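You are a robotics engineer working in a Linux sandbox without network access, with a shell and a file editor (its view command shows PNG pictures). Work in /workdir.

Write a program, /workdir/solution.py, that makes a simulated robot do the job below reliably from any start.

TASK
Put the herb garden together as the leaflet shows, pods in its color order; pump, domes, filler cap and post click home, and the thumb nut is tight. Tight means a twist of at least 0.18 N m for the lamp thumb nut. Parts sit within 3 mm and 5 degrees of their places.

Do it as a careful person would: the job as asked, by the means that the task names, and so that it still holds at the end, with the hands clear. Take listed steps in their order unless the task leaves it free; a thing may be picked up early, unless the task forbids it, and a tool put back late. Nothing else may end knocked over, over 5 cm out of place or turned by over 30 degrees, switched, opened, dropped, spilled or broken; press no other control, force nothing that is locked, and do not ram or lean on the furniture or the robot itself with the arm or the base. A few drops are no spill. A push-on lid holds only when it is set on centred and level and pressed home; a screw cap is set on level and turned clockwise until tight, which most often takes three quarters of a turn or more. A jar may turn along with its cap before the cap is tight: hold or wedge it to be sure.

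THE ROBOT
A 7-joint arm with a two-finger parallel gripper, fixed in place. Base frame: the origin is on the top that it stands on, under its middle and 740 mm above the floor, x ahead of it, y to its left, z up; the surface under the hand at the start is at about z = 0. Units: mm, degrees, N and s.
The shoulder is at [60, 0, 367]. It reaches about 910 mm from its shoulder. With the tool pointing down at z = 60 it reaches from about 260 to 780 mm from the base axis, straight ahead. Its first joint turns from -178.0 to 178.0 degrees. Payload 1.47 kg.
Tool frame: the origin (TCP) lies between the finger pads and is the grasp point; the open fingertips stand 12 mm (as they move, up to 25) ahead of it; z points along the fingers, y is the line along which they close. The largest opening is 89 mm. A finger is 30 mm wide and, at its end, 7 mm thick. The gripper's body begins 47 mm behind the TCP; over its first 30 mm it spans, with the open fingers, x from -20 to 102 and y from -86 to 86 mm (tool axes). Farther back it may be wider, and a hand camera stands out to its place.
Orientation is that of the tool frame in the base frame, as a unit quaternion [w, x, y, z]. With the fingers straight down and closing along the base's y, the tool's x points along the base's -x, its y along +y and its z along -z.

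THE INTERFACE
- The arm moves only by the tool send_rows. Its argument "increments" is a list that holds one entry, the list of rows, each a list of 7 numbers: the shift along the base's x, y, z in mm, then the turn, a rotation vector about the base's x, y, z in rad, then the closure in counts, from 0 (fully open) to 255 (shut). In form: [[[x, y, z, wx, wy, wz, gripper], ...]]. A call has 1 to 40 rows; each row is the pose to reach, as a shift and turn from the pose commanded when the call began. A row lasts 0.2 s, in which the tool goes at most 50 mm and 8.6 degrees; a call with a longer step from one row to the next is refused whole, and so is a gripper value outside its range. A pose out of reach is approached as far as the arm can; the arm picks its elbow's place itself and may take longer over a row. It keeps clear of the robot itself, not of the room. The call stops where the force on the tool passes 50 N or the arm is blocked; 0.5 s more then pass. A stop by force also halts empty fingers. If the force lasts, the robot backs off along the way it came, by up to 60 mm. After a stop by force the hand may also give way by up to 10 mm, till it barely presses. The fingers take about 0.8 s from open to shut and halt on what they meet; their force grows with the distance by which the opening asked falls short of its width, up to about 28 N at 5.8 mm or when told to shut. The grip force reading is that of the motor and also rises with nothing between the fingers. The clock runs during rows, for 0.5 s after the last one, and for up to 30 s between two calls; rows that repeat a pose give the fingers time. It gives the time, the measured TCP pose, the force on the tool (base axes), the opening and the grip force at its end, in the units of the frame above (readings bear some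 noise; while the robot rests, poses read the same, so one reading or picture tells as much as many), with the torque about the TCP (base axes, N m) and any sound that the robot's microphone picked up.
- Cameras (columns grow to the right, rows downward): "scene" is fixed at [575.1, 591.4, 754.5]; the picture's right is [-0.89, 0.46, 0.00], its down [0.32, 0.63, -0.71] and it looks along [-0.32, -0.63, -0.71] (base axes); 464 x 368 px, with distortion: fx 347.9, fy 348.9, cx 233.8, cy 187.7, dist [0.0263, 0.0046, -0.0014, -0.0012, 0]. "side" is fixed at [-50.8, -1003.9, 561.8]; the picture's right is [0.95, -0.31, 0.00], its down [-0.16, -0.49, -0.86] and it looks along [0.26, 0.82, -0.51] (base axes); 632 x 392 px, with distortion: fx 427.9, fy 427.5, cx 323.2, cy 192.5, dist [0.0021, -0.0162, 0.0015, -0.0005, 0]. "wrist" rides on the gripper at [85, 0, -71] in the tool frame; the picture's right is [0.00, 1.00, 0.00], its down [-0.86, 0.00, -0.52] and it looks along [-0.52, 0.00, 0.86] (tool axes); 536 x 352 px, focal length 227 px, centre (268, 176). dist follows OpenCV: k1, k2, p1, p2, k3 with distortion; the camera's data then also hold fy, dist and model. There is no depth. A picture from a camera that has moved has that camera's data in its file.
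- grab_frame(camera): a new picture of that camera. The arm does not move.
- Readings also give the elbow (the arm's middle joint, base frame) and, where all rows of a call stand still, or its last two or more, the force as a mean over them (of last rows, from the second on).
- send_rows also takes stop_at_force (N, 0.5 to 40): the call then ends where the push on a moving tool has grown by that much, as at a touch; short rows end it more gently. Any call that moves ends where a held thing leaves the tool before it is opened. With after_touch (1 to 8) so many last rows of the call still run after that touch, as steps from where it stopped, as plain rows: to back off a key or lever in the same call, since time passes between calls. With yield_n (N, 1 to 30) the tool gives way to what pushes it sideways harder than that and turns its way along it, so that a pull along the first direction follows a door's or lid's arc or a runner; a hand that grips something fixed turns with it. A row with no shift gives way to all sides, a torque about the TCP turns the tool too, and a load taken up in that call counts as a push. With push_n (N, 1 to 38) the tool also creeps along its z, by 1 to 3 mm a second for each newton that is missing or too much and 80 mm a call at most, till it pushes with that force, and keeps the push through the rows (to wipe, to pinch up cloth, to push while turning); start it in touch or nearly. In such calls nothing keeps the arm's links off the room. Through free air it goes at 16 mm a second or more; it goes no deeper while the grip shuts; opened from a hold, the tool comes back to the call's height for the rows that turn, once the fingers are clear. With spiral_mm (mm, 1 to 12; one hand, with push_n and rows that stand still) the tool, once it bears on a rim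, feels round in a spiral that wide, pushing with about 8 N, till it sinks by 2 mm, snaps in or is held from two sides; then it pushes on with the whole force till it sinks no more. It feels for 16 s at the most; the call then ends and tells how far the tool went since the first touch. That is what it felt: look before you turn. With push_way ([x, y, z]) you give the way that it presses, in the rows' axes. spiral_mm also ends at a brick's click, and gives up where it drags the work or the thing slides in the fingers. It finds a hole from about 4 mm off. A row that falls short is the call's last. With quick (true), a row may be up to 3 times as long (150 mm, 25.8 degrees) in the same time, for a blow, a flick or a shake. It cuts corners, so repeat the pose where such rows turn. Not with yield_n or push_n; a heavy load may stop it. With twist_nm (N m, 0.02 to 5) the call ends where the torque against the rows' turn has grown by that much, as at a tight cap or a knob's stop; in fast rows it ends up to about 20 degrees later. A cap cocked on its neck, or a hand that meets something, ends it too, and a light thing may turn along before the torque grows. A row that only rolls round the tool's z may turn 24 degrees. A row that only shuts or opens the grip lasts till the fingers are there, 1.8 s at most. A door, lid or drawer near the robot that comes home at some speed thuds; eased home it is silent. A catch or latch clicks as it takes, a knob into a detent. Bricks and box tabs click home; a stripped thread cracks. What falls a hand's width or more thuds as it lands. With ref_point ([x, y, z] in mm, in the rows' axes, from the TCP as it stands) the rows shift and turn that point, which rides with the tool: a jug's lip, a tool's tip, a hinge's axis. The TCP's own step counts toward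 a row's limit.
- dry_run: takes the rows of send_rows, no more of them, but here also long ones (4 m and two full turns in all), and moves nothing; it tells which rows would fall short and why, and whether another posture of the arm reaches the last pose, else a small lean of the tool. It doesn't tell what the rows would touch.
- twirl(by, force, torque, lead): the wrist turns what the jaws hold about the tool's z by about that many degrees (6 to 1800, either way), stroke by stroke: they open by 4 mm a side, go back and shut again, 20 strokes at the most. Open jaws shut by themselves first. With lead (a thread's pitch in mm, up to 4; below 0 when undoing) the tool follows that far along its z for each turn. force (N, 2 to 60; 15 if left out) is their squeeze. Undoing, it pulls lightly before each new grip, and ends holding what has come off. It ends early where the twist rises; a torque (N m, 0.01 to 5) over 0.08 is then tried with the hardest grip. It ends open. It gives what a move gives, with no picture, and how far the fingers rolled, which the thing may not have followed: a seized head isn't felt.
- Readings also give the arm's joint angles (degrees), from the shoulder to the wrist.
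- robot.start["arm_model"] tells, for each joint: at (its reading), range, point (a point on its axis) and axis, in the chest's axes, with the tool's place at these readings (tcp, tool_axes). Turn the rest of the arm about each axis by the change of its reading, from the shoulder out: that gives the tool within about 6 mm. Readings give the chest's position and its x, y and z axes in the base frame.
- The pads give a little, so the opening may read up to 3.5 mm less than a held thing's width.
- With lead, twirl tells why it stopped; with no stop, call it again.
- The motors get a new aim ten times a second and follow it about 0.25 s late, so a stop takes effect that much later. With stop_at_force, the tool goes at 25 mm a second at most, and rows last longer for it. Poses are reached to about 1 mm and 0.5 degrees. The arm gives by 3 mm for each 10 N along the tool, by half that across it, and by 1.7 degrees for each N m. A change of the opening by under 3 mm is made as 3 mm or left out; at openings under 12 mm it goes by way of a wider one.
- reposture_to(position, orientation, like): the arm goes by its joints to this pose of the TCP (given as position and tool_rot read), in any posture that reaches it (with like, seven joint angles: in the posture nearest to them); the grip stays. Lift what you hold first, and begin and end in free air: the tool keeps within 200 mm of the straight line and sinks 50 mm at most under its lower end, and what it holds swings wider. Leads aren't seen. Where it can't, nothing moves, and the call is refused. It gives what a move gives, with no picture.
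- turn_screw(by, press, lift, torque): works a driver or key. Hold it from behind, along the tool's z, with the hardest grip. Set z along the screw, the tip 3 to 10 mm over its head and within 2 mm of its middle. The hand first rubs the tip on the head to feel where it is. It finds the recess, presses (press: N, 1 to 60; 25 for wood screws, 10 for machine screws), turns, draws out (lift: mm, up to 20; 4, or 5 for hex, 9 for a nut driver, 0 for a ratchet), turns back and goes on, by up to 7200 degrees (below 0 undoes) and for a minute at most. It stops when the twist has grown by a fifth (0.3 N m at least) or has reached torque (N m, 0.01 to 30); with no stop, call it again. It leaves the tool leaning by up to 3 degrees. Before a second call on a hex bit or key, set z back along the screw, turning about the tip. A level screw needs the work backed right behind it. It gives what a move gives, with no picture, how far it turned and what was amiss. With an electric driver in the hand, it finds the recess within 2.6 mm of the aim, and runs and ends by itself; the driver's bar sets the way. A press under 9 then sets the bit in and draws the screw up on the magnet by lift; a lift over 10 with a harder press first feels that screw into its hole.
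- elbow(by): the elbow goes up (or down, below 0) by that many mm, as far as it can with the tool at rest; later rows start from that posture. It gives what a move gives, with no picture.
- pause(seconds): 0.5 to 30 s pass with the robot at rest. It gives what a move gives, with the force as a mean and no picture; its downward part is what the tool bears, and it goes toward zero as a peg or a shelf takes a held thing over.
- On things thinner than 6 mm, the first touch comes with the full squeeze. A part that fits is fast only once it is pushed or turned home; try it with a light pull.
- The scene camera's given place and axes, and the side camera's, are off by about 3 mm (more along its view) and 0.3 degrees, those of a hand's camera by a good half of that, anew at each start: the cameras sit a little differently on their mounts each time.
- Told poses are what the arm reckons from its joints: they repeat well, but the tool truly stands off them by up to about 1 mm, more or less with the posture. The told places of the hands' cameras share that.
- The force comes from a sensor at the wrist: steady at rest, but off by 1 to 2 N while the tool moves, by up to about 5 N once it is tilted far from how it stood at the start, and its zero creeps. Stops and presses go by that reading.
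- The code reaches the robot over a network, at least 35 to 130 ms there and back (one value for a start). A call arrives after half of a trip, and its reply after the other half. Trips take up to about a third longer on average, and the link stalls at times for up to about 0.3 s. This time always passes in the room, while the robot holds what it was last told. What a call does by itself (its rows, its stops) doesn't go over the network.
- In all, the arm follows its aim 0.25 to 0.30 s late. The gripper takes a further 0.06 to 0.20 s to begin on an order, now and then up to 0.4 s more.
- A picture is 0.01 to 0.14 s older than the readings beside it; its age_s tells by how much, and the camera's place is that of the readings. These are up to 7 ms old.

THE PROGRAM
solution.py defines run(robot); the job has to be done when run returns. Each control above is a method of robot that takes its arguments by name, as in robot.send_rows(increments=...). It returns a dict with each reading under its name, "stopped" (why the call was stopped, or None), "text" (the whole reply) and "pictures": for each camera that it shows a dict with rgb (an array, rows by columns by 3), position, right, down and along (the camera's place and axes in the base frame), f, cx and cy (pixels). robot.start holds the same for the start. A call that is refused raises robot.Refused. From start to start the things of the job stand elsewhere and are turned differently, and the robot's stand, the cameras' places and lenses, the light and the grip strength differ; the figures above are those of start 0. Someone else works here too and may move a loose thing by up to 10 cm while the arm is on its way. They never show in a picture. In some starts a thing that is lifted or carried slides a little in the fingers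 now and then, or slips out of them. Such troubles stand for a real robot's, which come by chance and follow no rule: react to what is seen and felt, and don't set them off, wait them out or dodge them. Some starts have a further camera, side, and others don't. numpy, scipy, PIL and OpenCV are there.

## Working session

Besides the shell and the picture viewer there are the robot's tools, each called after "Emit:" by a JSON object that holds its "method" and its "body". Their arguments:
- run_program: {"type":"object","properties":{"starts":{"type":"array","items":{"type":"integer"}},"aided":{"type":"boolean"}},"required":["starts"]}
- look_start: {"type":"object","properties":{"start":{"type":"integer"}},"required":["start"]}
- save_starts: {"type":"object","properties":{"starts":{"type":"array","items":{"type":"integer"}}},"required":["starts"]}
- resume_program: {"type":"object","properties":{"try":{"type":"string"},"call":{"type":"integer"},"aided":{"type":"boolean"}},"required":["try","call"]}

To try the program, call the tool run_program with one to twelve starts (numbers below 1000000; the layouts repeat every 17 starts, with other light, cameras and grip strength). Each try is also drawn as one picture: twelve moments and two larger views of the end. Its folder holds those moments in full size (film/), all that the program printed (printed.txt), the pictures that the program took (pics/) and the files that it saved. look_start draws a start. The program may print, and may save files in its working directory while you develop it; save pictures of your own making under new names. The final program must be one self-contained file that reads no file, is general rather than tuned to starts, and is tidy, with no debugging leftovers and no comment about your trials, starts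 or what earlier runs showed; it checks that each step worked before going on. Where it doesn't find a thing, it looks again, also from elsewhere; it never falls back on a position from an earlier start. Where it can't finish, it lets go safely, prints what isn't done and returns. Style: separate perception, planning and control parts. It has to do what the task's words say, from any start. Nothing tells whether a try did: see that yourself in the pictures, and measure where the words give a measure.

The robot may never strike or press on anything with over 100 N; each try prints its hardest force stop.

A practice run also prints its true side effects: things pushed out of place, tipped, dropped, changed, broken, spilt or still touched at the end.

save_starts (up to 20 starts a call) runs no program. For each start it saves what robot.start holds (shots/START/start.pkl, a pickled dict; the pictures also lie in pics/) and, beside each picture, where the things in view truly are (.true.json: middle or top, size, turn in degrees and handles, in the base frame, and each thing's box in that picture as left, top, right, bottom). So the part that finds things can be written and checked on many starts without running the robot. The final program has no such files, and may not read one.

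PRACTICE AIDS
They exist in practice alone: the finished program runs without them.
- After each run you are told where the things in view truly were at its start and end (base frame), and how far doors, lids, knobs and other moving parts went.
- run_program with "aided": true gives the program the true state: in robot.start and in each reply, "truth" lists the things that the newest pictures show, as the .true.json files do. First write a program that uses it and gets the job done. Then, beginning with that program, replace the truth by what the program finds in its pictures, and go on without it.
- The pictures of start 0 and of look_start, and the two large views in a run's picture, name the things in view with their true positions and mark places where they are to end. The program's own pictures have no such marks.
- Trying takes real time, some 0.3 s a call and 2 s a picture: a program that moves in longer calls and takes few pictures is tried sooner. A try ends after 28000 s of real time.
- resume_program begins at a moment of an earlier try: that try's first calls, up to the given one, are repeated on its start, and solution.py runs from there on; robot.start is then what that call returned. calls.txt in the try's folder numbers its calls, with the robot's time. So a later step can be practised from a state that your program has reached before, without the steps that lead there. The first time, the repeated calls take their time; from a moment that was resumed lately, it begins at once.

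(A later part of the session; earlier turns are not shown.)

```bash
cd /workdir && wc -l src/* && cat src/a_head.py src/b_geom.py src/b_kit.py
```

```text
    21 src/a_head.py
   241 src/b_geom.py
   233 src/b_kit.py
   445 src/c_perc.py
   310 src/c_scene.py
   185 src/c_seek.py
   102 src/d_kin.py
   398 src/e_plan.py
   153 src/e_step.py
   174 src/f_ctrl.py
   480 src/g_job.py
  2742 total
"""Assembles the herb garden kit as its leaflet shows.

Parts of this file:
  1. geometry    poses and the shapes of the kit's parts
  2. perception  finding and measuring parts in the hand camera's pictures
  3. planning    arm kinematics, collision checks, choice of grasps and views
  4. control     moves, grips and guarded pushes
  5. job         the leaflet's steps, each with its check

Units are mm and N; angles are in degrees unless a name says otherwise.
A pose is a 4 x 4 matrix in the robot's base frame.
"""
import copy
import functools
import heapq
import itertools

import cv2
import numpy as np
from scipy.spatial.transform import Rotation


# =============================================================================
# 1. Geometry
# =============================================================================

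UP = np.array([0.0, 0.0, 1.0])


def turn(axis, degrees):
    """Rotation matrix about one of the axes 'x', 'y', 'z'."""
    c, s = np.cos(np.radians(degrees)), np.sin(np.radians(degrees))
    i, j = {"x": (1, 2), "y": (2, 0), "z": (0, 1)}[axis]
    rot = np.eye(3)
    rot[i, i], rot[i, j], rot[j, i], rot[j, j] = c, -s, s, c
    return rot


def pose(place=(0, 0, 0), rot=None):
    out = np.eye(4)
    out[:3, 3] = place
    if rot is not None:
        out[:3, :3] = rot
    return out


def upright(x, y, z=0.0, yaw=0.0):
    return pose((x, y, z), turn("z", yaw))


def inverse(frame):
    return pose(-frame[:3, :3].T @ frame[:3, 3], frame[:3, :3].T)


def carry(frame, points):
    """Points given in a frame, expressed in that frame's parent."""
    return np.asarray(points, float) @ frame[:3, :3].T + frame[:3, 3]


def shifted(frame, by):
    return pose(frame[:3, 3] + by, frame[:3, :3])


def raised(frame, height):
    return shifted(frame, height * UP)


def nudge(twist):
    """Small motion from three shifts (mm) and a rotation vector (degrees)."""
    return pose(twist[:3], cv2.Rodrigues(np.radians(np.asarray(twist[3:6], float)))[0])


def rotvec(rot):
    return Rotation.from_matrix(rot).as_rotvec()


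def yaw_of(frame):
    return float(np.degrees(np.arctan2(frame[1, 0], frame[0, 0])))


def lean_of(frame):
    return float(np.degrees(np.arccos(np.clip(frame[2, 2], -1, 1))))


def wrap(angle, period=360.0):
    return (angle + period / 2) % period - period / 2


def unit(vectors):
    return vectors / np.maximum(np.linalg.norm(vectors, axis=-1, keepdims=True), 1e-9)


def apart(a, b):
    """Level distance between two poses."""
    return float(np.linalg.norm(a[:2, 3] - b[:2, 3]))


def close(a, b, tolerance):
    """Whether two poses lie within a tolerance (mm, and half as many degrees) of each other."""
    error = inverse(a) @ b
    return max(np.linalg.norm(error[:3, 3]), 2 * np.degrees(np.linalg.norm(rotvec(error[:3, :3])))) < tolerance


def span(low, high, step):
    """Evenly spaced values from low to high, at most a step apart."""
    return np.linspace(low, high, int(np.ceil((high - low) / step - 1e-9)) + 1)


class Shape:
    """A thing's model: solids that hide and block, and edges that show in pictures."""

    def __init__(self):
        self.boxes = []     # (middle, half sizes, paint)
        self.cones = []     # (x, y, r0, z0, r1, z1, paint), upright frustums
        self.limbs = []     # the cones whose outline counts as an edge
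        self.fillets = []   # (radius, z, rounding), the rounded rims of tops about the z axis
        self.bores = []     # (x, y, radius, z), mouths of holes
        self.points = np.zeros((0, 3))
        self.tangents = np.zeros((0, 3))
        self.backs = np.zeros((0, 3))   # an edge shows only while the face with this normal is turned away
        self.paint = None

    def painted(self, paint):
        """Sets the paint of the solids that follow."""
        self.paint = paint
        return self

    def box(self, length, width, z0, z1, x=0.0, y=0.0):
        self.boxes.append((np.array([x, y, (z0 + z1) / 2]), np.array([length, width, z1 - z0]) / 2, self.paint))
        return self

    def cone(self, r0, z0, r1, z1, x=0.0, y=0.0, limb=0):
        self.cones.append((x, y, r0, z0, r1, z1, self.paint))
        if limb:
            self.limbs.append((x, y, r0, z0, r1, z1, limb))
        return self

    def fillet(self, radius, z, rounding):
        self.fillets.append((radius, z, rounding))
        return self

    def bore(self, radius, z, x=0.0, y=0.0):
        self.bores.append((x, y, radius, z))
        return self

    def edge(self, points, tangents, back=(0, 0, 0)):
        self.points = np.vstack([self.points, points])
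        self.tangents = np.vstack([self.tangents, np.broadcast_to(tangents, points.shape)])
        self.backs = np.vstack([self.backs, np.broadcast_to(back, points.shape)])
        return self

    def line(self, a, b, count=8, back=(0, 0, 0)):
        a, b = np.array(a, float), np.array(b, float)
        along = 0.08 + 0.84 * (np.arange(count)[:, None] + 0.5) / count
        return self.edge(a + along * (b - a), unit(b - a), back)

    def frame(self, length, width, z, x=0.0, y=0.0, counts=(5, 5), contour=0):
        """The four edges of a level rectangle. With a contour of 1 (a top's rim) or -1 (a hollow's rim) they
        count only where they stand against what is behind them."""
        a, b = length / 2, width / 2
        for s in (-1, 1):
            self.line((x - a, y + s * b, z), (x + a, y + s * b, z), counts[0], (0, s * contour, 0))
            self.line((x + s * a, y - b, z), (x + s * a, y + b, z), counts[1], (s * contour, 0, 0))
        return self

    def corners(self, length, width, z0, z1, x=0.0, y=0.0, count=4):
        """The four upright edges of a box."""
        for a, b in itertools.product((-length / 2, length / 2), (-width / 2, width / 2)):
            self.line((x + a, y + b, z0), (x + a, y + b, z1), count)
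        return self

    def ring(self, radius, z, x=0.0, y=0.0, count=32):
        angle = 2 * np.pi * (np.arange(count) + 0.5) / count
        c, s, zero = np.cos(angle), np.sin(angle), np.zeros(count)
        return self.edge(np.c_[x + radius * c, y + radius * s, zero + z], np.c_[-s, c, zero])

    def outline(self, eye):
        """Edge points and tangents for an eye at the given place in the thing's frame."""
        showing = ((eye - self.points) * self.backs).sum(axis=1) <= 0
        points, tangents = [self.points[showing]], [self.tangents[showing]]
        for x, y, r0, z0, r1, z1, count in self.limbs:
            away = max(np.hypot(eye[0] - x, eye[1] - y), 1e-6)
            cosine = (r0 + (r1 - r0) / (z1 - z0) * (eye[2] - z0)) / away
            along = (np.arange(count)[:, None] + 0.5) / count
            for side in (-1, 1) if abs(cosine) < 1 else ():
                angle = np.arctan2(eye[1] - y, eye[0] - x) + side * np.arccos(cosine)
                c, s = np.cos(angle), np.sin(angle)
                a, b = np.array([x + r0 * c, y + r0 * s, z0]), np.array([x + r1 * c, y + r1 * s, z1])
                points.append(a + along * (b - a))
                tangents.append(np.tile(unit(b - a), (count, 1)))
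        for radius, z, rounding in self.fillets:
            angle = np.radians(np.arange(0, 360, 7.5))
            outward = np.c_[np.cos(angle), np.sin(angle), 0 * angle]
            across, above = outward @ eye - (radius - rounding), eye[2] - (z - rounding)
            for side in (-1, 1):
                spread = np.arccos(rounding / np.maximum(np.hypot(across, above), rounding))
                slope = wrap(np.arctan2(above, across) + side * spread, 2 * np.pi)
                normals = np.cos(slope)[:, None] * outward + np.sin(slope)[:, None] * UP
                rim = (radius - rounding) * outward + (z - rounding) * UP + rounding * normals
                real = (slope > 0) & (slope < np.pi / 2)
                points.append(rim[real])
                tangents.append(unit(np.cross(normals, eye - rim))[real])
        return np.vstack(points), np.vstack(tangents)

    def skin(self, step):
        """Points on the solids' surfaces, about a step apart, and the paint of each."""
        patches = []
        for middle, half, paint in self.boxes:
            grid = np.stack(np.meshgrid(*(span(-h, h, step) for h in half)), axis=-1).reshape(-1, 3)
            patches.append((middle + grid[(np.abs(grid) > half - 1e-6).any(axis=1)], paint))
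        for x, y, r0, z0, r1, z1, paint in self.cones:
            levels = span(z0, z1, step)
            circles = list(zip(np.interp(levels, (z0, z1), (r0, r1)), levels))
            circles += [(r, z) for rim, z in ((r0, z0), (r1, z1)) for r in span(0, rim, step)[:-1]]
            for radius, z in circles:
                angle = span(0, 2 * np.pi, min(step / max(radius, 1e-6), 0.8))[:-1] if radius else np.zeros(1)
                patches.append((np.c_[x + radius * np.cos(angle), y + radius * np.sin(angle), z + 0 * angle], paint))
        points = np.vstack([patch for patch, _ in patches])
        paints = np.array([paint for patch, paint in patches for _ in patch], object)
        outside = self.distance(points) > -0.3
        return points[outside], paints[outside]

    def hides(self, points, eye, grow=-0.3):
        """Which of the points (in the thing's frame) this shape hides from the eye."""
        way = eye - points
        way = np.where(np.abs(way) < 1e-9, 1e-9, way)
        hidden = np.zeros(len(points), bool)
        for middle, half, _ in self.boxes:
            a, b = (middle - half - grow - points) / way, (middle + half + grow - points) / way
            first, last = np.minimum(a, b).max(axis=1), np.maximum(a, b).min(axis=1)
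            hidden |= np.maximum(first, 0) < np.minimum(last, 1)
        for x, y, r0, z0, r1, z1, _ in self.cones:
            a, b = (z0 - grow - points[:, 2]) / way[:, 2], (z1 + grow - points[:, 2]) / way[:, 2]
            first, last = np.maximum(np.minimum(a, b), 0), np.minimum(np.maximum(a, b), 1)
            slope = (r1 - r0) / (z1 - z0)
            radius, widen = r0 + grow + slope * (points[:, 2] - z0), slope * way[:, 2]
            off = points[:, :2] - (x, y)
            square = (way[:, :2] ** 2).sum(axis=1) - widen ** 2
            linear = (off * way[:, :2]).sum(axis=1) - radius * widen
            rest = (off ** 2).sum(axis=1) - radius ** 2
            deepest = np.clip(-linear / np.where(np.abs(square) < 1e-9, 1e-9, square), first, last)
            for t in (first, last, deepest):
                hidden |= (first < last) & (square * t * t + 2 * linear * t + rest < 0)
        return hidden

    def distance(self, points):
        """Distance of points (in the thing's frame) from the solids, below 0 inside."""
        beyond = [np.abs(points - middle) - half for middle, half, _ in self.boxes]
        for x, y, r0, z0, r1, z1, _ in self.cones:
            radius = np.interp(points[:, 2], (z0, z1), (r0, r1))
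            beyond.append(np.c_[np.hypot(points[:, 0] - x, points[:, 1] - y) - radius,
                                np.abs(points[:, 2] - (z0 + z1) / 2) - (z1 - z0) / 2])
        return np.min([np.linalg.norm(np.maximum(out, 0), axis=1) + np.minimum(out.max(axis=1), 0)
                       for out in beyond], axis=0)

    def bounds(self):
        """Lowest and highest corner of the box round all solids."""
        corners = [middle + s * half for middle, half, _ in self.boxes for s in (-1, 1)]
        for x, y, r0, z0, r1, z1, _ in self.cones:
            r = max(r0, r1)
            corners += [(x - r, y - r, z0), (x + r, y + r, z1)]
        return np.min(corners, axis=0), np.max(corners, axis=0)


class Kind:
    """A sort of thing: its shape, its symmetry, where the fingers may take it, and how it comes to rest.

    period   turn about its z after which it looks the same (0 if it is round)
    bands    (heading, width, x, y, lowest, highest): the jaws close to that width across that
             heading, on the line x, y between those heights
    spares   further bands, which do for moving it about but not for fitting it
    topples  (axis, degrees) by which it may lie turned after a fall
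    stance   its pose when it stands as the kit is laid out
    """

    def __init__(self, name, shape, period=360, bands=(), spares=(), topples=(), stance=np.eye(4)):
        self.name, self.shape, self.period = name, shape, period
        self.bands, self.spares, self.topples, self.stance = bands, spares, topples, stance
        self.low, self.high = shape.bounds()
        self.middle = (self.low + self.high) / 2
        self.radius = float(np.linalg.norm(self.high - self.low)) / 2

    def rests(self):
        """Its poses at rest over the table: the stance, then the toppled ones."""
        toppled = [pose(rot=turn(axis, degrees)) for axis, degrees in self.topples]
        return [self.stance, *(raised(frame, -carry(frame, self.shape.skin(3)[0])[:, 2].min()) for frame in toppled)]

    def skin(self):
        return self.shape.skin(np.clip(self.radius / 8, 5, 14))[0]

    def spins(self):
        """The turns about its z that leave it the same."""
        return [upright(0, 0, 0, yaw) for yaw in np.arange(0, 360, self.period or 15)]


class Thing:
    """A thing of some kind at some pose."""

    def __init__(self, kind, frame):
        self.kind, self.pose = kind, frame

    @property
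    def middle(self):
        return carry(self.pose, self.kind.middle)

    @property
    def stands(self):
        return self.pose[2, 2] > 0.9

    @property
    def rest(self):
        """The number of its kind's rest that is nearest to how it lies."""
        return int(np.argmax([max((rest @ spin)[2, :3] @ self.pose[2, :3] for spin in self.kind.spins)
                              for rest in self.kind.rests]))

    def distance(self, points):
        return self.kind.shape.distance(carry(inverse(self.pose), points))

    def hides(self, points, eye, grow=-0.3):
        back = inverse(self.pose)
        return self.kind.shape.hides(carry(back, points), carry(back, eye), grow)


POD_PLACES = (-108.0, -36.0, 36.0, 108.0)
POD_ROW, FRONT_ROW, SOCKET = 22.0, -35.0, 81.0
POLE = np.array([-110.0, 175.0])
POD_COLOURS = ("green", "purple", "yellow", "red")


def tank_shape():
    shape = Shape().painted("white").box(307, 126, 0, 11).box(32, 32, 0, 86, y=SOCKET).bore(10, 86, y=SOCKET)
    for s in (-1, 1):
        shape.box(309, 4, 3, 87.3, y=s * 63).box(4, 129, 3, 87.3, x=s * 153)
    shape.painted(None).box(124, 1, 23, 57, y=-65)
    for s in (-1, 1):
        for length, width, x, y, counts in ((39, 2.8, 0, s * 20.1 - 5, (5, 0)), (2.8, 23.4, s * 28, -5, (0, 4))):
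            shape.box(length, width, 11, 15.9, x, y).frame(length, width, 15.9, x, y, counts, contour=1)
            shape.frame(length, width, 11, x, y, counts, contour=-1)
        shape.line((s * 59.7, -65.3, 25.7), (s * 59.7, -65.3, 54.4), 5)
        shape.line((-60, -65.3, 40 + s * 14.4), (60, -65.3, 40 + s * 14.4), 10)
    shape.frame(310.2, 130.2, 87.3, counts=(24, 12), contour=1).frame(302, 122.1, 87.3, counts=(24, 12), contour=-1)
    shape.frame(306, 125.6, 0, counts=(12, 0), contour=-1).corners(32, 32, 0, 86, y=SOCKET)
    return shape.frame(32, 32, 86, y=SOCKET, contour=1).frame(20.6, 20.6, 86, y=SOCKET)


def deck_shape():
    shape = Shape().painted("grey").box(310, 130, 9, 13).box(60, 12, 13, 35, y=FRONT_ROW)
    shape.painted(None).box(300, 120, 0, 9)
    for x, y, radius in [(x, POD_ROW, 18.7) for x in POD_PLACES] + [(-108, FRONT_ROW, 6.8), (108, FRONT_ROW, 11.1)]:
        shape.bore(radius, 13, x, y).ring(radius, 13, x, y, count=int(radius + 8))
    return shape.frame(310, 130, 13, counts=(24, 12)).frame(59, 11, 35, y=FRONT_ROW, counts=(6, 2))


def lamp_shape():
    shape = Shape().painted("white").box(260, 48, 0, 16, y=-59).box(24, 20, 0, 16, y=-25.5).box(32, 32, 0, 24)
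    shape.frame(259, 47, 15.5, y=-59, counts=(16, 6)).frame(259, 47, 0.5, y=-59, counts=(16, 6))
    return shape.bore(7, 24).frame(32, 32, 24).frame(15, 15, 24, counts=(4, 4)).frame(32, 32, 0).corners(32, 32, 0, 24)


def pump_shape():
    shape = Shape().painted("dark").box(52, 36, 1.2, 29).box(49, 33, 0, 30)
    shape.frame(51.2, 35.4, 29.4, counts=(10, 8)).frame(51.2, 35.4, 0.8, counts=(10, 8)).corners(51, 35, 0, 29)
    return shape.painted("teal").cone(4.3, 30, 4.3, 40, limb=2).ring(4.2, 40, count=12)


def basket_shape():
    shape = Shape().painted("black").cone(14, 0, 18, 42, limb=8).cone(24.5, 42, 24.5, 45).cone(20, 45, 20, 57, limb=3)
    return shape.ring(14, 0).ring(24.5, 42, count=40).ring(24.5, 45, count=40).ring(19.4, 57.3).ring(16.8, 57.5)


def pod_shape(colour):
    shape = Shape().painted("brown").cone(11, 0, 14, 50, limb=10).ring(10.8, 0)
    return shape.painted(colour).cone(15, 50, 15, 64, limb=4).ring(15, 50).ring(15, 64)


def dome_shape():
    shape = Shape().painted("sky").cone(23.5, 0, 23.5, 25.5, limb=8).cone(23.5, 25.5, 20, 33.5).cone(20, 33.5, 12, 36.9)
    return shape.fillet(23.5, 37, 11.5).ring(23.6, 0, count=48).ring(23.6, 4.2, count=48)


def cap_shape():
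    shape = Shape().painted("blue").cone(10.5, 0, 10.5, 8.6, limb=2).cone(16, 8.6, 16, 21.8, limb=4)
    return shape.cone(16, 21.8, 14.2, 24).ring(10.5, 0, count=20).ring(16, 8.6).ring(16, 21.8).ring(14.2, 24)


def gauge_shape():
    shape = Shape().cone(4, 0, 7, 8).cone(11.1, 60.5, 11.1, 63).painted("white").cone(7, 8, 7, 60.5, limb=10)
    shape.ring(7, 8, count=20).ring(11.1, 61, count=24).ring(11.1, 63, count=16).ring(6.3, 98.5, count=20)
    for z in (72, 81, 90):
        shape.ring(6.3, z, count=10)
    return shape.painted("orange").cone(6.3, 63, 6.3, 98.5, limb=6)


def nut_shape():
    shape = Shape().painted("grey").cone(15, 0, 15, 18.7, limb=4).cone(15, 18.7, 12.1, 22)
    return shape.ring(15, 0).ring(15, 18.7).ring(12.1, 22).ring(4.6, 0, count=16)


def post_shape():
    shape = Shape().painted("metal").box(20, 20, 0, 166.5).box(14, 14, 167.5, 190.4)
    shape.painted("sky").box(20, 20, 166.5, 167.5).box(14, 14, 190.4, 191.4).cone(3.8, 191.4, 3.8, 203.5, limb=2)
    shape.corners(19.5, 19.5, 0, 167.5, count=12).frame(19.5, 19.5, 167.5).frame(19.5, 19.5, 0, counts=(10, 10))
    return shape.corners(13.5, 13.5, 167.5, 191.6).frame(13.5, 13.5, 191.6, counts=(4, 4)).ring(3, 204, count=12)


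def holder_shape():
    shape = Shape().box(120, 60, 0, 38, x=30).box(36, 36, 38, 62)
    shape.frame(120, 60, 38, x=30, counts=(12, 8)).frame(120, 60, 0, x=30, counts=(12, 8))
    return shape.corners(120, 60, 0, 38, x=30).frame(36, 36, 62).corners(36, 36, 38, 62, count=3)


def rack_shape():
    shape = Shape().box(232, 48, 0, 30)
    for x in RACK_PLACES:
        shape.ring(13, 30, x, count=20).bore(13, 30, x)
    return shape.frame(232, 48, 30, counts=(16, 5)).frame(232, 48, 0, counts=(16, 5))


def stand_shape():
    """The robot's own plate, foot, column and pole."""
    shape = Shape().box(280, 350, 58, 100, y=45).cone(130, 0, 130, 22).cone(100, 22, 100, 58)
    return shape.cone(66, 100, 66, 430, x=60).cone(30, 100, 30, 1200, *POLE)


def fingertip(opening):
    """How far the fingertips stand ahead of the TCP."""
    return float(np.sqrt(55 ** 2 - (opening / 2 - 9) ** 2) - 30)


@functools.lru_cache(maxsize=None)
def gripper_kind(opening):
    """The gripper and its camera in the tool's frame, for an opening in whole mm."""
    shape, tip, inner = Shape(), fingertip(opening), opening / 2
    knuckle = max(inner + 42, 62)
    for s in (-1, 1):
        shape.box(30, 7.5, tip - 16, tip, y=s * (inner + 3.75)).box(30, 10, tip - 40, tip - 16, y=s * (inner + 5))
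        shape.box(24, 22, tip - 62, tip - 38, y=s * (inner + 13)).box(20, 26, -66, tip - 58, y=s * (inner + 19))
    shape.box(18, 2 * knuckle, -80, -52).box(48, 104, -77, -47, x=3).box(74, 104, -150, -77)
    shape.box(24, 40, -125, -80, x=-46).box(50, 40, -112, -84, x=55)
    return Kind("gripper", shape.box(36, 42, -105, -60, x=94))


def open_fingers_shape():
    """The edges of the fully open fingers that stand out against the background, in the tool's frame."""
    shape = Shape().box(74, 104, -150, -77)
    for s in (-1, 1):
        shape.line((-14, s * 44.2, -22), (-14, s * 44.2, 6)).line((-11, s * 44.45, 11), (9, s * 44.45, 11))
        shape.line((14, s * 53.65, -26), (14, s * 53.65, -8)).line((14, s * 47.3, 12), (14, s * 51, 12), 5)
    return shape


RACK_PLACES = (-88.5, -29.5, 29.5, 88.5)
RACK_FLOOR = 5.0
LEAFLET_SIZE = (422.0, 302.0)

TANK = Kind("tank", tank_shape())
DECK = Kind("deck", deck_shape(), bands=[(heading, 12, 0, FRONT_ROW, 16, 35) for heading in (0, 180)])
LAMP = Kind("lamp", lamp_shape(), bands=[(heading, 32, 0, 0, 4, 24) for heading in (90, 270)])
PUMP = Kind("pump", pump_shape(), 180, [(0, 36, 0, 0, 15, 30), (90, 52, 0, 0, 12, 30)],
            [(0, 36, 0, 0, 4, 24), (90, 52, 0, 0, 4, 24)], [("x", 90), ("y", 90), ("x", 145)])
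BASKET = Kind("basket", basket_shape(), 0, [(0, 40, 0, 0, 46.5, 57)], [(0, 34, 0, 0, 12, 30)], [("y", 79), ("y", 180)])
PODS = {colour: Kind(colour + " pod", pod_shape(colour), 0, [(0, 30, 0, 0, 54.5, 64)], [(0, 27, 0, 0, 20, 40)],
                     [("y", 85.4), ("y", 180)]) for colour in POD_COLOURS}
DOME = Kind("dome", dome_shape(), 0, [(0, 47, 0, 0, 6, 24)], [], [("y", 90), ("y", 180)])
CAP = Kind("filler cap", cap_shape(), 0, [(0, 32, 0, 0, 10.5, 22)], [(0, 32, 0, 0, 8.8, 15)],
           [("y", 90), ("y", 57.4), ("y", 180)])
NUT = Kind("thumb nut", nut_shape(), 0, [(0, 30, 0, 0, 4, 18)], [(0, 30, 0, 0, 1, 10), (0, 30, 0, 0, 11, 19)],
           [("y", 90), ("y", 180)])
GAUGE = Kind("gauge", gauge_shape(), 0, [(0, 15, 0, 0, 74, 98)], [], [("y", 85.5)], upright(0, 0, 8))
POST = Kind("post", post_shape(), 90, [(0, 20, 0, 0, 144, 167)], [(0, 20, 0, 0, 95, 120)], [("y", 90)], upright(0, 0, 42))
HOLDER = Kind("holder", holder_shape())
RACK = Kind("rack", rack_shape(), 180)
RACK_HOLE = Kind("hole", Shape().painted("hole").cone(13, 29.5, 13, 30).ring(13, 30), 0)
LEAFLET = Kind("leaflet", Shape().painted("print").box(*LEAFLET_SIZE, -3, 0).frame(*LEAFLET_SIZE, 0, counts=(30, 24)),
               stance=pose((0, 0, 134.5), turn("x", 60)))
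LEAFLET_PROP = Kind("leaflet's prop", Shape().box(LEAFLET_SIZE[0], 45, 0, 266, y=97).box(LEAFLET_SIZE[0], 75, 0, 130, y=38))
WALL = Kind("wall", Shape().box(4000, 200, -100, 1500, y=100))
OPEN_FINGERS = Kind("fingers", open_fingers_shape())
STAND = Kind("stand", stand_shape())
TABLE = Kind("table", Shape().box(4000, 4000, -100, 0))

# How many there are of each kind.
KIT = {LEAFLET: 1, TANK: 1, DECK: 1, LAMP: 1, PUMP: 1, BASKET: 4, **{pod: 1 for pod in PODS.values()},
       DOME: 4, CAP: 1, NUT: 1, GAUGE: 1, POST: 1, RACK: 1, HOLDER: 1}
LARGE, SMALL = (LEAFLET, TANK, DECK, LAMP), (PUMP, BASKET, *PODS.values(), DOME, CAP, NUT)
IN_HOLDER = {POST: POST.stance, GAUGE: upright(65, 0) @ GAUGE.stance}

# The heights of the flat tops on which a part may rest.
FLOORS = {TABLE: (0.0,), TANK: (11.0, 87.3), DECK: (13.0,), LAMP: (16.0,), RACK: (RACK_FLOOR, 30.0), HOLDER: (38.0,)}

# Where the leaflet's fifth panel draws the pods' caps, on the sheet.
LEAFLET_PODS = np.array([(-169.0, 5.0, 0), (-155.3, 0.3, 0), (-141.6, -4.4, 0), (-127.9, -9.1, 0)])
```

```bash
cd /workdir && cat src/c_perc.py
```

```text
# =============================================================================
# 2. Perception
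# =============================================================================

# Each paint's range of hue (None: neutral), saturation and brightness.
PAINTS = {
    "white": (None, (-1, 0.17), (0.36, 2)),
    "grey": (None, (-1, 0.19), (0.11, 0.58)),
    "dark": (None, (-1, 0.24), (0.05, 0.42)),
    "black": (None, (-1, 0.42), (-1, 0.21)),
    "metal": (None, (-1, 0.28), (0.15, 2)),
    "brown": (None, (-1, 2), (-1, 0.27)),
    "hole": (None, (-1, 2), (-1, 0.3)),
    "wood": ((24, 43), (0.3, 0.78), (0.1, 2)),
    "lit wood": ((24, 43), (0.3, 0.72), (0.2, 2)),
    "shade": (None, (-1, 0.24), (0.27, 2)),
    "sky": ((160, 228), (0.05, 0.42), (0.36, 2)),
    "blue": ((205, 240), (0.45, 2), (0.12, 2)),
    "teal": ((155, 196), (0.3, 2), (0.12, 2)),
    "green": ((95, 148), (0.33, 2), (0.15, 2)),
    "purple": ((252, 310), (0.27, 2), (0.15, 2)),
    "yellow": ((43, 66), (0.58, 2), (0.25, 2)),
    "red": ((-14, 14), (0.42, 2), (0.2, 2)),
    "orange": ((14, 31), (0.63, 2), (0.25, 2)),
}
IN_SHADE = {"white": "shade"}       # what a paint may look like where little light falls
WOOD_TINT = np.array([1.29, 1.0, 0.64])


def within(values, low, high, softness):
    """1 well inside a range, 0 well outside of it."""
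    return np.clip(np.minimum(values - low, high - values) / (2 * softness) + 0.5, 0, 1)


def paint_map(rgb, paint):
    """How well each pixel of a picture (values 0 to 1) fits a paint."""
    if paint == "print":    # white with fine lines all over it
        paper = paint_map(rgb, "white")
        lines = cv2.morphologyEx(rgb[..., 1], cv2.MORPH_BLACKHAT, np.ones((5, 5), np.uint8)) > 0.06
        inked = cv2.GaussianBlur(np.float32(lines) * cv2.dilate(paper, np.ones((5, 5), np.uint8)), (0, 0), 14)
        return np.minimum(inked / 0.05, 1) * np.minimum(2 * cv2.GaussianBlur(paper, (0, 0), 4), 1)
    hue, saturation, value = cv2.split(cv2.cvtColor(rgb, cv2.COLOR_RGB2HSV))
    saturation = saturation * value / (value + 0.03)
    hues, saturations, values = PAINTS[paint]
    if hues is None:    # shade is bluish, so a cool tint counts for less
        fit, saturation = 1.0, saturation * (1 - 0.55 * within(hue, 150, 260, 15))
    else:
        half = (hues[1] - hues[0]) / 2
        fit = within(wrap(hue - hues[0] - half), -half, half, 3)
    return fit * within(saturation, *saturations, 0.04) * within(value, *values, 0.04)


class Mount:
    """What is learnt about the hand camera: how it sits against what it is told to, and its colour balance."""

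    def __init__(self):
        self.error = np.zeros(6)
        self.balance = np.ones(3, np.float32)

    def balance_on_wood(self, pictures):
        """Takes the colour cast out, by the wooden top that fills much of the pictures."""
        pixels = np.vstack([np.asarray(picture["rgb"], np.float32)[::4, ::4].reshape(-1, 3) for picture in pictures])
        hue, saturation, value = cv2.cvtColor(pixels[None], cv2.COLOR_RGB2HSV)[0].T
        wood = pixels[(hue > 15) & (hue < 50) & (saturation > 0.35) & (value > 50)]
        if len(wood) > 500:
            self.balance = np.clip(WOOD_TINT / np.median(wood / wood[:, 1:2], axis=0), 0.8, 1.25).astype(np.float32)


class View:
    """One picture of the hand camera, with the gripper as it stood."""

    def __init__(self, picture, tool, opening, mount):
        axes = np.c_[picture["right"], picture["down"], picture["along"]]
        self.told = pose(picture["position"], Rotation.from_matrix(axes).as_matrix())
        self.focal, self.centre = picture["f"], np.array([picture["cx"], picture["cy"]]) - 0.5
        self.rgb = np.minimum(np.asarray(picture["rgb"], np.float32) / 255 * mount.balance, 1)
        self.lab = cv2.GaussianBlur(cv2.cvtColor(self.rgb, cv2.COLOR_RGB2Lab), (0, 0), 0.6)
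        self.size = np.array(self.rgb.shape[1::-1])
        self.tool, self.mount = tool, mount
        self.gripper = Thing(gripper_kind(round(opening)), tool)
        self.framed = np.zeros(self.rgb.shape[:2], bool)
        self.framed[2:-16, 2:-2] = True
        self.open = self.framed & ~self._covered()
        self.maps = {}

    @property
    def camera(self):
        return self.told @ nudge(self.mount.error)

    @property
    def eye(self):
        return self.camera[:3, 3]

    def _covered(self):
        """Mask of the pixels that show the gripper."""
        width, height = self.size
        columns, rows = np.meshgrid(np.arange(0, width, 2) + 0.5, np.arange(0, height, 2) + 0.5)
        rays = np.c_[(np.c_[columns.ravel(), rows.ravel()] - self.centre) / self.focal, np.ones(rows.size)]
        back = inverse(self.tool) @ self.camera
        covered = self.gripper.kind.shape.hides(carry(back, 400 * rays), carry(back, 25 * rays), 1.0)
        return cv2.resize(covered.reshape(rows.shape).astype(np.uint8), (width, height), None, 0, 0, 0).astype(bool)

    def project(self, points):
        camera = self.camera
        local = (np.asarray(points) - camera[:3, 3]) @ camera[:3, :3]
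        return self.focal * local[..., :2] / np.maximum(local[..., 2:], 1e-3) + self.centre

    def index(self, points):
        """Row and column of the pixels that show the points; those outside fall on the masked border."""
        pixels = np.clip(self.project(points) + 0.5, 0, self.size - 1).astype(np.int32)
        return pixels[..., 1], pixels[..., 0]

    def shows(self, points):
        return self.open[self.index(points)]

    def fit_of(self, paints):
        """How well each pixel fits any of the paints; 0 where the gripper is."""
        if paints not in self.maps:
            self.maps[paints] = np.max([paint_map(self.rgb, paint) for paint in paints], axis=0) * self.open
        return self.maps[paints]

    def sample(self, image, pixels):
        pixels = pixels.astype(np.float32)
        return cv2.remap(image, pixels[..., 0], pixels[..., 1], cv2.INTER_CUBIC, borderMode=cv2.BORDER_REPLICATE)


# ---- Measuring a pose by edges ----------------------------------------------

def hidden_by(things, target, points, eye):
    """Which of the points on a target some of the things hide from the eye."""
    hidden = np.zeros(len(points), bool)
    way = target.middle - eye
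    for thing in things:
        nearest = eye + np.clip((thing.middle - eye) @ way / (way @ way), 0, 1) * way
        if np.linalg.norm(thing.middle - nearest) < thing.kind.radius + target.kind.radius:
            hidden |= thing.hides(points, eye, -0.3 if thing is target else 0.3)
    return hidden


class Edges:
    """A thing's edge points as one view should show them, and the picture's edges near each."""

    def __init__(self, view, thing, others, on_gripper=False):
        camera = view.camera
        eye = camera[:3, 3]
        points, tangents = thing.kind.shape.outline(carry(inverse(thing.pose), eye))
        points, tangents = carry(thing.pose, points), tangents @ thing.pose[:3, :3].T
        depth = (points - eye) @ camera[:3, 2]
        along = view.project(points + tangents) - view.project(points)
        keep = (depth > 30) & (np.linalg.norm(along, axis=1) * depth > 0.25 * view.focal)
        keep &= view.framed[view.index(points)]
        if not on_gripper:
            behind = keep & ~view.shows(points)
            keep[behind] = (depth[behind] < 135) & ~view.gripper.hides(points[behind], eye, -1.5)
        keep[keep] = ~hidden_by([thing, *(other for other in others if other is not thing)], thing, points[keep], eye)
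        self.view, self.points, self.tangents = view, points[keep], tangents[keep]
        self.pixels, self.along = view.project(self.points), unit(along[keep])
        self.normals = np.c_[-self.along[:, 1], self.along[:, 0]]
        local = np.c_[view.focal * self.normals, -(self.normals * (self.pixels - view.centre)).sum(axis=1)]
        self.slopes = (local / depth[keep, None]) @ camera[:3, :3].T

    def gains(self, frame):
        """Pixels that each point moves across its edge for each mm and degree along and about a frame's axes."""
        moments = np.cross(self.points - frame[:3, 3], self.slopes)
        return np.c_[self.slopes @ frame[:3, :3], np.radians(moments @ frame[:3, :3])]

    def marks(self, reach):
        """Offsets (pixels) and strengths (0 to 1) of the picture's edges across each point."""
        steps = np.arange(-reach - 1, reach + 1.1, 0.5)
        if not len(self.points):
            return np.zeros((2, 0, len(steps) - 4))
        line = self.pixels[:, None] + steps[:, None] * self.normals[:, None]
        left, middle, right = (self.view.sample(self.view.lab, line + s * self.along[:, None]) for s in (-1, 0, 1))
        mean = (left + middle + right) / 3
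        across = np.linalg.norm(mean[:, 2:] - mean[:, :-2], axis=2)
        along = np.linalg.norm(right - left, axis=2)[:, 2:-2] / 2
        before, here, after = across[:, :-2], across[:, 1:-1] + 1e-6, across[:, 2:]
        offsets = steps[2:-2] + 0.25 * np.clip((after - before) / np.maximum(2 * here - before - after, 1e-6), -1, 1)
        strongest = cv2.dilate(here, np.ones((1, 11), np.uint8))
        strength = here ** 2 / (here ** 2 + 2.0 ** 2) * np.clip(1 - (along / here) ** 2, 0, 1)
        strength *= np.minimum(2.5 * here / strongest, 1) ** 2
        return offsets, strength * ((here >= after) & (here > before))


def nearest_marks(edges, width):
    """Offset and weight of the picture's edge that each point belongs to."""
    offsets, strengths = (np.vstack(part) for part in zip(*(e.marks(3) for e in edges)))
    weights = strengths * np.exp(-0.5 * (offsets / width) ** 2)
    best = np.arange(len(weights)), weights.argmax(axis=1)
    return offsets[best], weights[best]


def best_shift(edges, frame, doubt):
    """Tries a grid of motions within the doubt; gives the one that lies best on edges and the grid's steps."""
    gains = np.vstack([e.gains(frame) for e in edges])
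    gain = np.sqrt((gains ** 2).mean(axis=0)) * 1.5
    counts = np.minimum(np.floor(gain * doubt / 0.8), 8).astype(int)
    counts[np.argsort(gain * doubt)[:3]] = 0
    steps = doubt / np.maximum(counts, 1)
    grid = np.array(list(itertools.product(*(np.arange(-n, n + 1) for n in counts)))) * steps
    moves = grid @ gains.T
    reach = int(min(np.abs(moves).max() + 2, 40))
    width = max(0.7, 0.5 * (gain * steps * (counts > 0)).max())
    strengths = np.vstack([e.marks(reach)[1] for e in edges])
    spread = np.zeros_like(strengths)
    for shift in range(-int(5 * width), int(5 * width) + 1):
        spread = np.maximum(spread, np.roll(strengths, shift, axis=1) * np.exp(-0.5 * (shift / 2 / width) ** 2))
    columns = np.clip(np.round(2 * (moves + reach)), 0, spread.shape[1] - 1).astype(int)
    scores = spread[np.arange(len(gains)), columns].mean(axis=1)
    scores -= 0.02 * ((grid / np.maximum(doubt, 1e-9)) ** 2).sum(axis=1)
    return grid[scores.argmax()], np.where(counts > 0, steps, doubt), width


class Fit:
    """How a model lies on the pictures: the share of its edge points that met an edge, their number, and
    how far (mm) the frame's origin may be off."""

    def __init__(self, support=0.0, count=0, spread=np.inf):
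        self.support, self.count, self.spread = support, count, spread


def align(things, views, others, frame, doubt):
    """Moves a rigid group of things onto the pictures' edges.

    doubt tells how far (mm, degrees) the group may be off along and about the frame's axes.
    """
    doubt, moved = np.array(doubt, float), np.zeros(6)
    starts = [thing.pose for thing in things]

    def edges_after(motion):
        for thing, start in zip(things, starts):
            thing.pose = frame @ nudge(motion) @ inverse(frame) @ start
        return [Edges(view, thing, [*things, *others]) for view in views for thing in things]

    left, width = doubt, np.inf
    for _ in range(3):
        edges = edges_after(moved)
        if sum(len(e.points) for e in edges) < 8:
            return Fit()
        if width > 0.7:
            shift, left, width = best_shift(edges, frame @ pose(moved[:3]), left)
            moved = moved + shift
    stiffness = np.diag((0.6 / np.maximum(doubt, 1e-4)) ** 2)
    for width in (1.2, 0.8, 0.6):
        edges = edges_after(moved)
        if sum(len(e.points) for e in edges) < 8:
            return Fit()
        gains = np.vstack([e.gains(frame @ pose(moved[:3])) for e in edges])
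        offsets, weights = nearest_marks(edges, width)
        normal = gains.T @ (gains * weights[:, None]) + stiffness
        moved = moved + np.linalg.solve(normal, gains.T @ (weights * offsets) - stiffness @ moved)
    edges_after(moved)
    return Fit(weights.mean(), len(weights), 0.5 * np.sqrt(np.linalg.eigvalsh(np.linalg.inv(normal)[:3, :3]).max()))


def likeness_of(thing, view, others):
    """A kind that has a thing's edges exactly where a view shows them, in the tool's frame. The edges that
    other things hide stay as they are modelled."""
    edges, shape = Edges(view, thing, []), Shape().box(0, 0, 0, 0)
    offsets, weights = nearest_marks([edges], 1.0)
    hidden = hidden_by(others, thing, edges.points, view.eye)
    points = edges.points + edges.slopes * (offsets * ~hidden / (edges.slopes ** 2).sum(axis=1))[:, None]
    keep = hidden | (weights > 0.25)
    shape.edge(carry(inverse(view.tool), points[keep]), edges.tangents[keep] @ view.tool[:3, :3])
    return Kind(thing.kind.name, shape)


def level_frame(thing):
    return pose(thing.middle)


def level_doubt(thing, shift, degrees):
    """Doubt about a thing that rests on something level; a standing round one has no turn to find."""
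    spins = thing.kind.period == 0 and abs(thing.pose[2, 2]) > 0.9
    return shift, shift, 0, 0, 0, 0 if spins else degrees


def calibrate(mount, things, views, others):
    """Finds the camera's mounting error from the open fingers and from things that many views show."""
    prior = np.r_[0.2 / np.array([2, 2, 2.5, 0.25, 0.25, 0.25]), np.full(3 * len(things), 0.02)]
    for width, finger_width in ((2.5, 0), (1.5, 0), (1.0, 0), (0.7, 0), (0.7, 2), (0.6, 1.2), (0.6, 0.8), (0.6, 0.6)):
        sights = [(Edges(view, thing, others), width, number) for number, thing in enumerate(things) for view in views]
        if finger_width:
            sights += [(Edges(view, Thing(OPEN_FINGERS, view.tool), [], True), finger_width, None) for view in views[::2]]
        normal, pull = np.diag(prior ** 2), -prior ** 2 * np.r_[mount.error, np.zeros(3 * len(things))]
        for edges, reach, number in sights:
            gains = np.zeros((len(edges.points), len(prior)))
            gains[:, :6] = -edges.gains(edges.view.camera)
            if number is not None:
                gains[:, 6 + 3 * number:9 + 3 * number] = edges.gains(level_frame(things[number]))[:, (0, 1, 5)]
            offsets, weights = nearest_marks([edges], reach)
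            normal, pull = normal + gains.T @ (gains * weights[:, None]), pull + gains.T @ (weights * offsets)
        step = np.linalg.solve(normal, pull)
        mount.error = mount.error + step[:6]
        for thing, (x, y, yaw) in zip(things, step[6:].reshape(-1, 3)):
            frame = level_frame(thing)
            thing.pose = frame @ upright(x, y, 0, yaw) @ inverse(frame) @ thing.pose


# ---- Finding things by their paint ------------------------------------------

def painted_part(kind):
    """The kind without its unpainted solids, and without those that mirror the table while it stands."""
    shape = Shape()
    shape.boxes = [box for box in kind.shape.boxes if box[-1] not in (None, "metal")]
    shape.cones = [cone for cone in kind.shape.cones if cone[-1]]
    return Kind(kind.name, shape)


class Template:
    """A kind in its stance, with its middle over the origin: spots that show its paints, and spots round it that don't."""

    def __init__(self, kind):
        painted, rest, rng = painted_part(kind), kind.stance, np.random.default_rng(0)
        middle = carry(rest, painted.middle)
        self.kind, self.rest = kind, shifted(rest, (-middle[0], -middle[1], 0))
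        self.middle, self.radius = np.array([0, 0, middle[2]]), painted.radius
        self.period = kind.period if abs(rest[2, 2]) > 0.99 else 360
        thing = Thing(painted, self.rest)
        points, paints = painted.shape.skin(np.clip(self.radius / 16, 2.5, 9))
        keep = np.ones(len(points), bool)
        for x, y, radius, _ in kind.shape.bores:
            keep &= np.hypot(points[:, 0] - x, points[:, 1] - y) > radius + 2
        points, paints = carry(self.rest, points[keep]), paints[keep]
        nudges = 1.2 * np.array([(1, 0, 0), (-1, 0, 0), (0, 1, 0), (0, -1, 0)])
        on_top = ~thing.hides(points, 1e5 * UP) & np.all([self._over(thing, points + n) for n in nudges], axis=0)

        def some(spots, count):
            return spots[rng.permutation(len(spots))[:count]]

        tops = [paint for paint in sorted(set(paints[on_top])) if (paints[on_top] == paint).sum() > 1]
        self.paints = tuple(sorted(set(paints)))
        self.groups = [((paint,), some(points[on_top & (paints == paint)], 30), 0.55 / len(tops)) for paint in tops]
        self.groups.append((self.paints, some(self.middle + 0.9 * (points - self.middle), 40), 0.45))
        margin = max(9, self.radius / 8)
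        around = points[rng.integers(len(points), size=3000)] + rng.uniform(-margin, margin, (3000, 3)) * (1, 1, 0)
        around = around[(thing.distance(around) > 0.4 * margin) & ~self._over(thing, around)]
        slants = [turn("z", heading) @ (250, 0, 500) for heading in range(0, 360, 45)]
        backed = np.sum([thing.hides(around - slant, around + slant) for slant in slants], axis=0)
        around = around[backed <= np.median(backed)]
        self.groups.append((tuple(tops), some(around, 50), -0.6))
        if kind.shape.bores:
            mouths = carry(self.rest, [(x, y, z) for x, y, _, z in kind.shape.bores])
            rims = [(x, y, z) + (radius + 3) * turn("z", heading)[:, 0]
                    for x, y, radius, z in kind.shape.bores for heading in range(0, 360, 60)]
            self.groups += [(tuple(tops), mouths, -0.25), (tuple(tops), carry(self.rest, rims), 0.25)]
        self.width = float(np.ptp(points[:, :2], axis=0).min())

    @staticmethod
    def _over(thing, points):
        """Which points lie over or under the thing."""
        return thing.hides(points * (1, 1, 0) - 5 * UP, 1e5 * UP, 0.0)

    def pose_at(self, place, yaw):
        return pose(place, turn("z", yaw)) @ self.rest

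    def sights(self, places, views, others):
        """For each view: the places at which it may show the thing, and how much it counts there."""
        result, middles = [], places + self.middle
        for view in views:
            eye = view.eye
            if self.radius > 60:
                near = unit(middles - eye) @ view.camera[:3, 2] > 0.5
            else:
                near = view.shows(middles)
                for thing in others:
                    near[near] = ~thing.hides(middles[near], eye)
            if near.any():
                result.append((view, near, (300 / np.linalg.norm(middles[near] - eye, axis=1)) ** 3))
        return result

    def match(self, places, yaw, sights, groups=None):
        """How well the views' colours fit the thing at each of the places; about 0.8 for a true one."""
        score = np.zeros(len(places))
        for paints, spots, share in groups or self.groups:
            fitting, shown = np.full(len(places), 0.005 if share < 0 else 0.0), np.full(len(places), 0.01)
            for view, near, weight in sights:
                index = view.index(places[near, None] + spots @ turn("z", yaw).T)
                fitting[near] += weight * view.fit_of(paints)[index].mean(axis=1)
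                shown[near] += weight * view.open[index].mean(axis=1)
            score += share * fitting / shown
        return score

    def proposals(self, views, others, places, step, count):
        """The best matches among a grid of places, as (match, pose)."""
        core = self.middle + 0.2 * self.width * np.array([(1, 0, 0), (-1, 0, 0), (0, 1, 0), (0, -1, 0), (0, 0, 0)])
        places = places[self.match(places, 0, self.sights(places, views, []), [(self.paints, core, 1.0)]) > 0.25]
        sights = self.sights(places, views, others)
        turn_step = float(np.clip(np.degrees(1.6 * step / self.radius), 6, 20))
        yaws = np.arange(0, self.period or 1, turn_step)
        matches = np.array([self.match(places, yaw, sights) for yaw in yaws])
        found = []
        while matches.size and len(found) < count and matches.max() > 0.2:
            row, column = np.unravel_index(matches.argmax(), matches.shape)
            found.append(self._sharpen(places[column], yaws[row], step, turn_step, views, others))
            close = np.linalg.norm(places - places[column], axis=1) < 0.6 * self.width
            matches[np.ix_(np.abs(wrap(yaws - yaws[row], self.period or 360)) < 40, close)] = 0
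        return found

    def _sharpen(self, place, yaw, step, turn_step, views, others):
        shifts = np.linspace(-step, step, 5)
        places = place + np.array([(x, y, 0) for x in shifts for y in shifts])
        sights = self.sights(places, views, others)
        yaws = yaw + np.linspace(-turn_step, turn_step, 5) if self.period else [0.0]
        matches = np.array([self.match(places, one, sights) for one in yaws])
        row, column = np.unravel_index(matches.argmax(), matches.shape)
        return matches.max(), self.pose_at(places[column], yaws[row])


@functools.lru_cache(maxsize=None)
def template_of(kind):
    return Template(kind)


class Sighting:
    """A thing that the pictures may show, and how good the evidence is."""

    def __init__(self, thing, match, fit):
        self.thing, self.match, self.fit = thing, match, fit
        self.score = match + fit.support


def grid_of(centre, radius, step):
    """Level grid of places round a centre."""
    line = span(-radius, radius, step)
    grid = np.stack(np.meshgrid(line, line, [0.0]), axis=-1).reshape(-1, 3)
    return centre + grid[np.hypot(grid[:, 0], grid[:, 1]) <= radius]


def views_of(thing, views):
    return [view for view in views if view.shows(carry(thing.pose, thing.kind.skin[::7])).any()]


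def search(template, views, scene, count):
    """Sightings of a kind that stands on the table as the kit is laid out, best first."""
    step, others = float(np.clip(template.width / 8, 3.5, 16)), scene.blinds
    places = scene.vacant(grid_of(np.zeros(3), 1000, step))
    sightings = []
    for match, frame in template.proposals(views, others, places, step, count):
        thing = Thing(template.kind, frame)
        doubt = level_doubt(thing, max(1.5 * step, template.radius / 5), 8)
        sightings.append(Sighting(thing, match, align([thing], views_of(thing, views), others, level_frame(thing), doubt)))
    return sorted(sightings, key=lambda sighting: -sighting.score)
```

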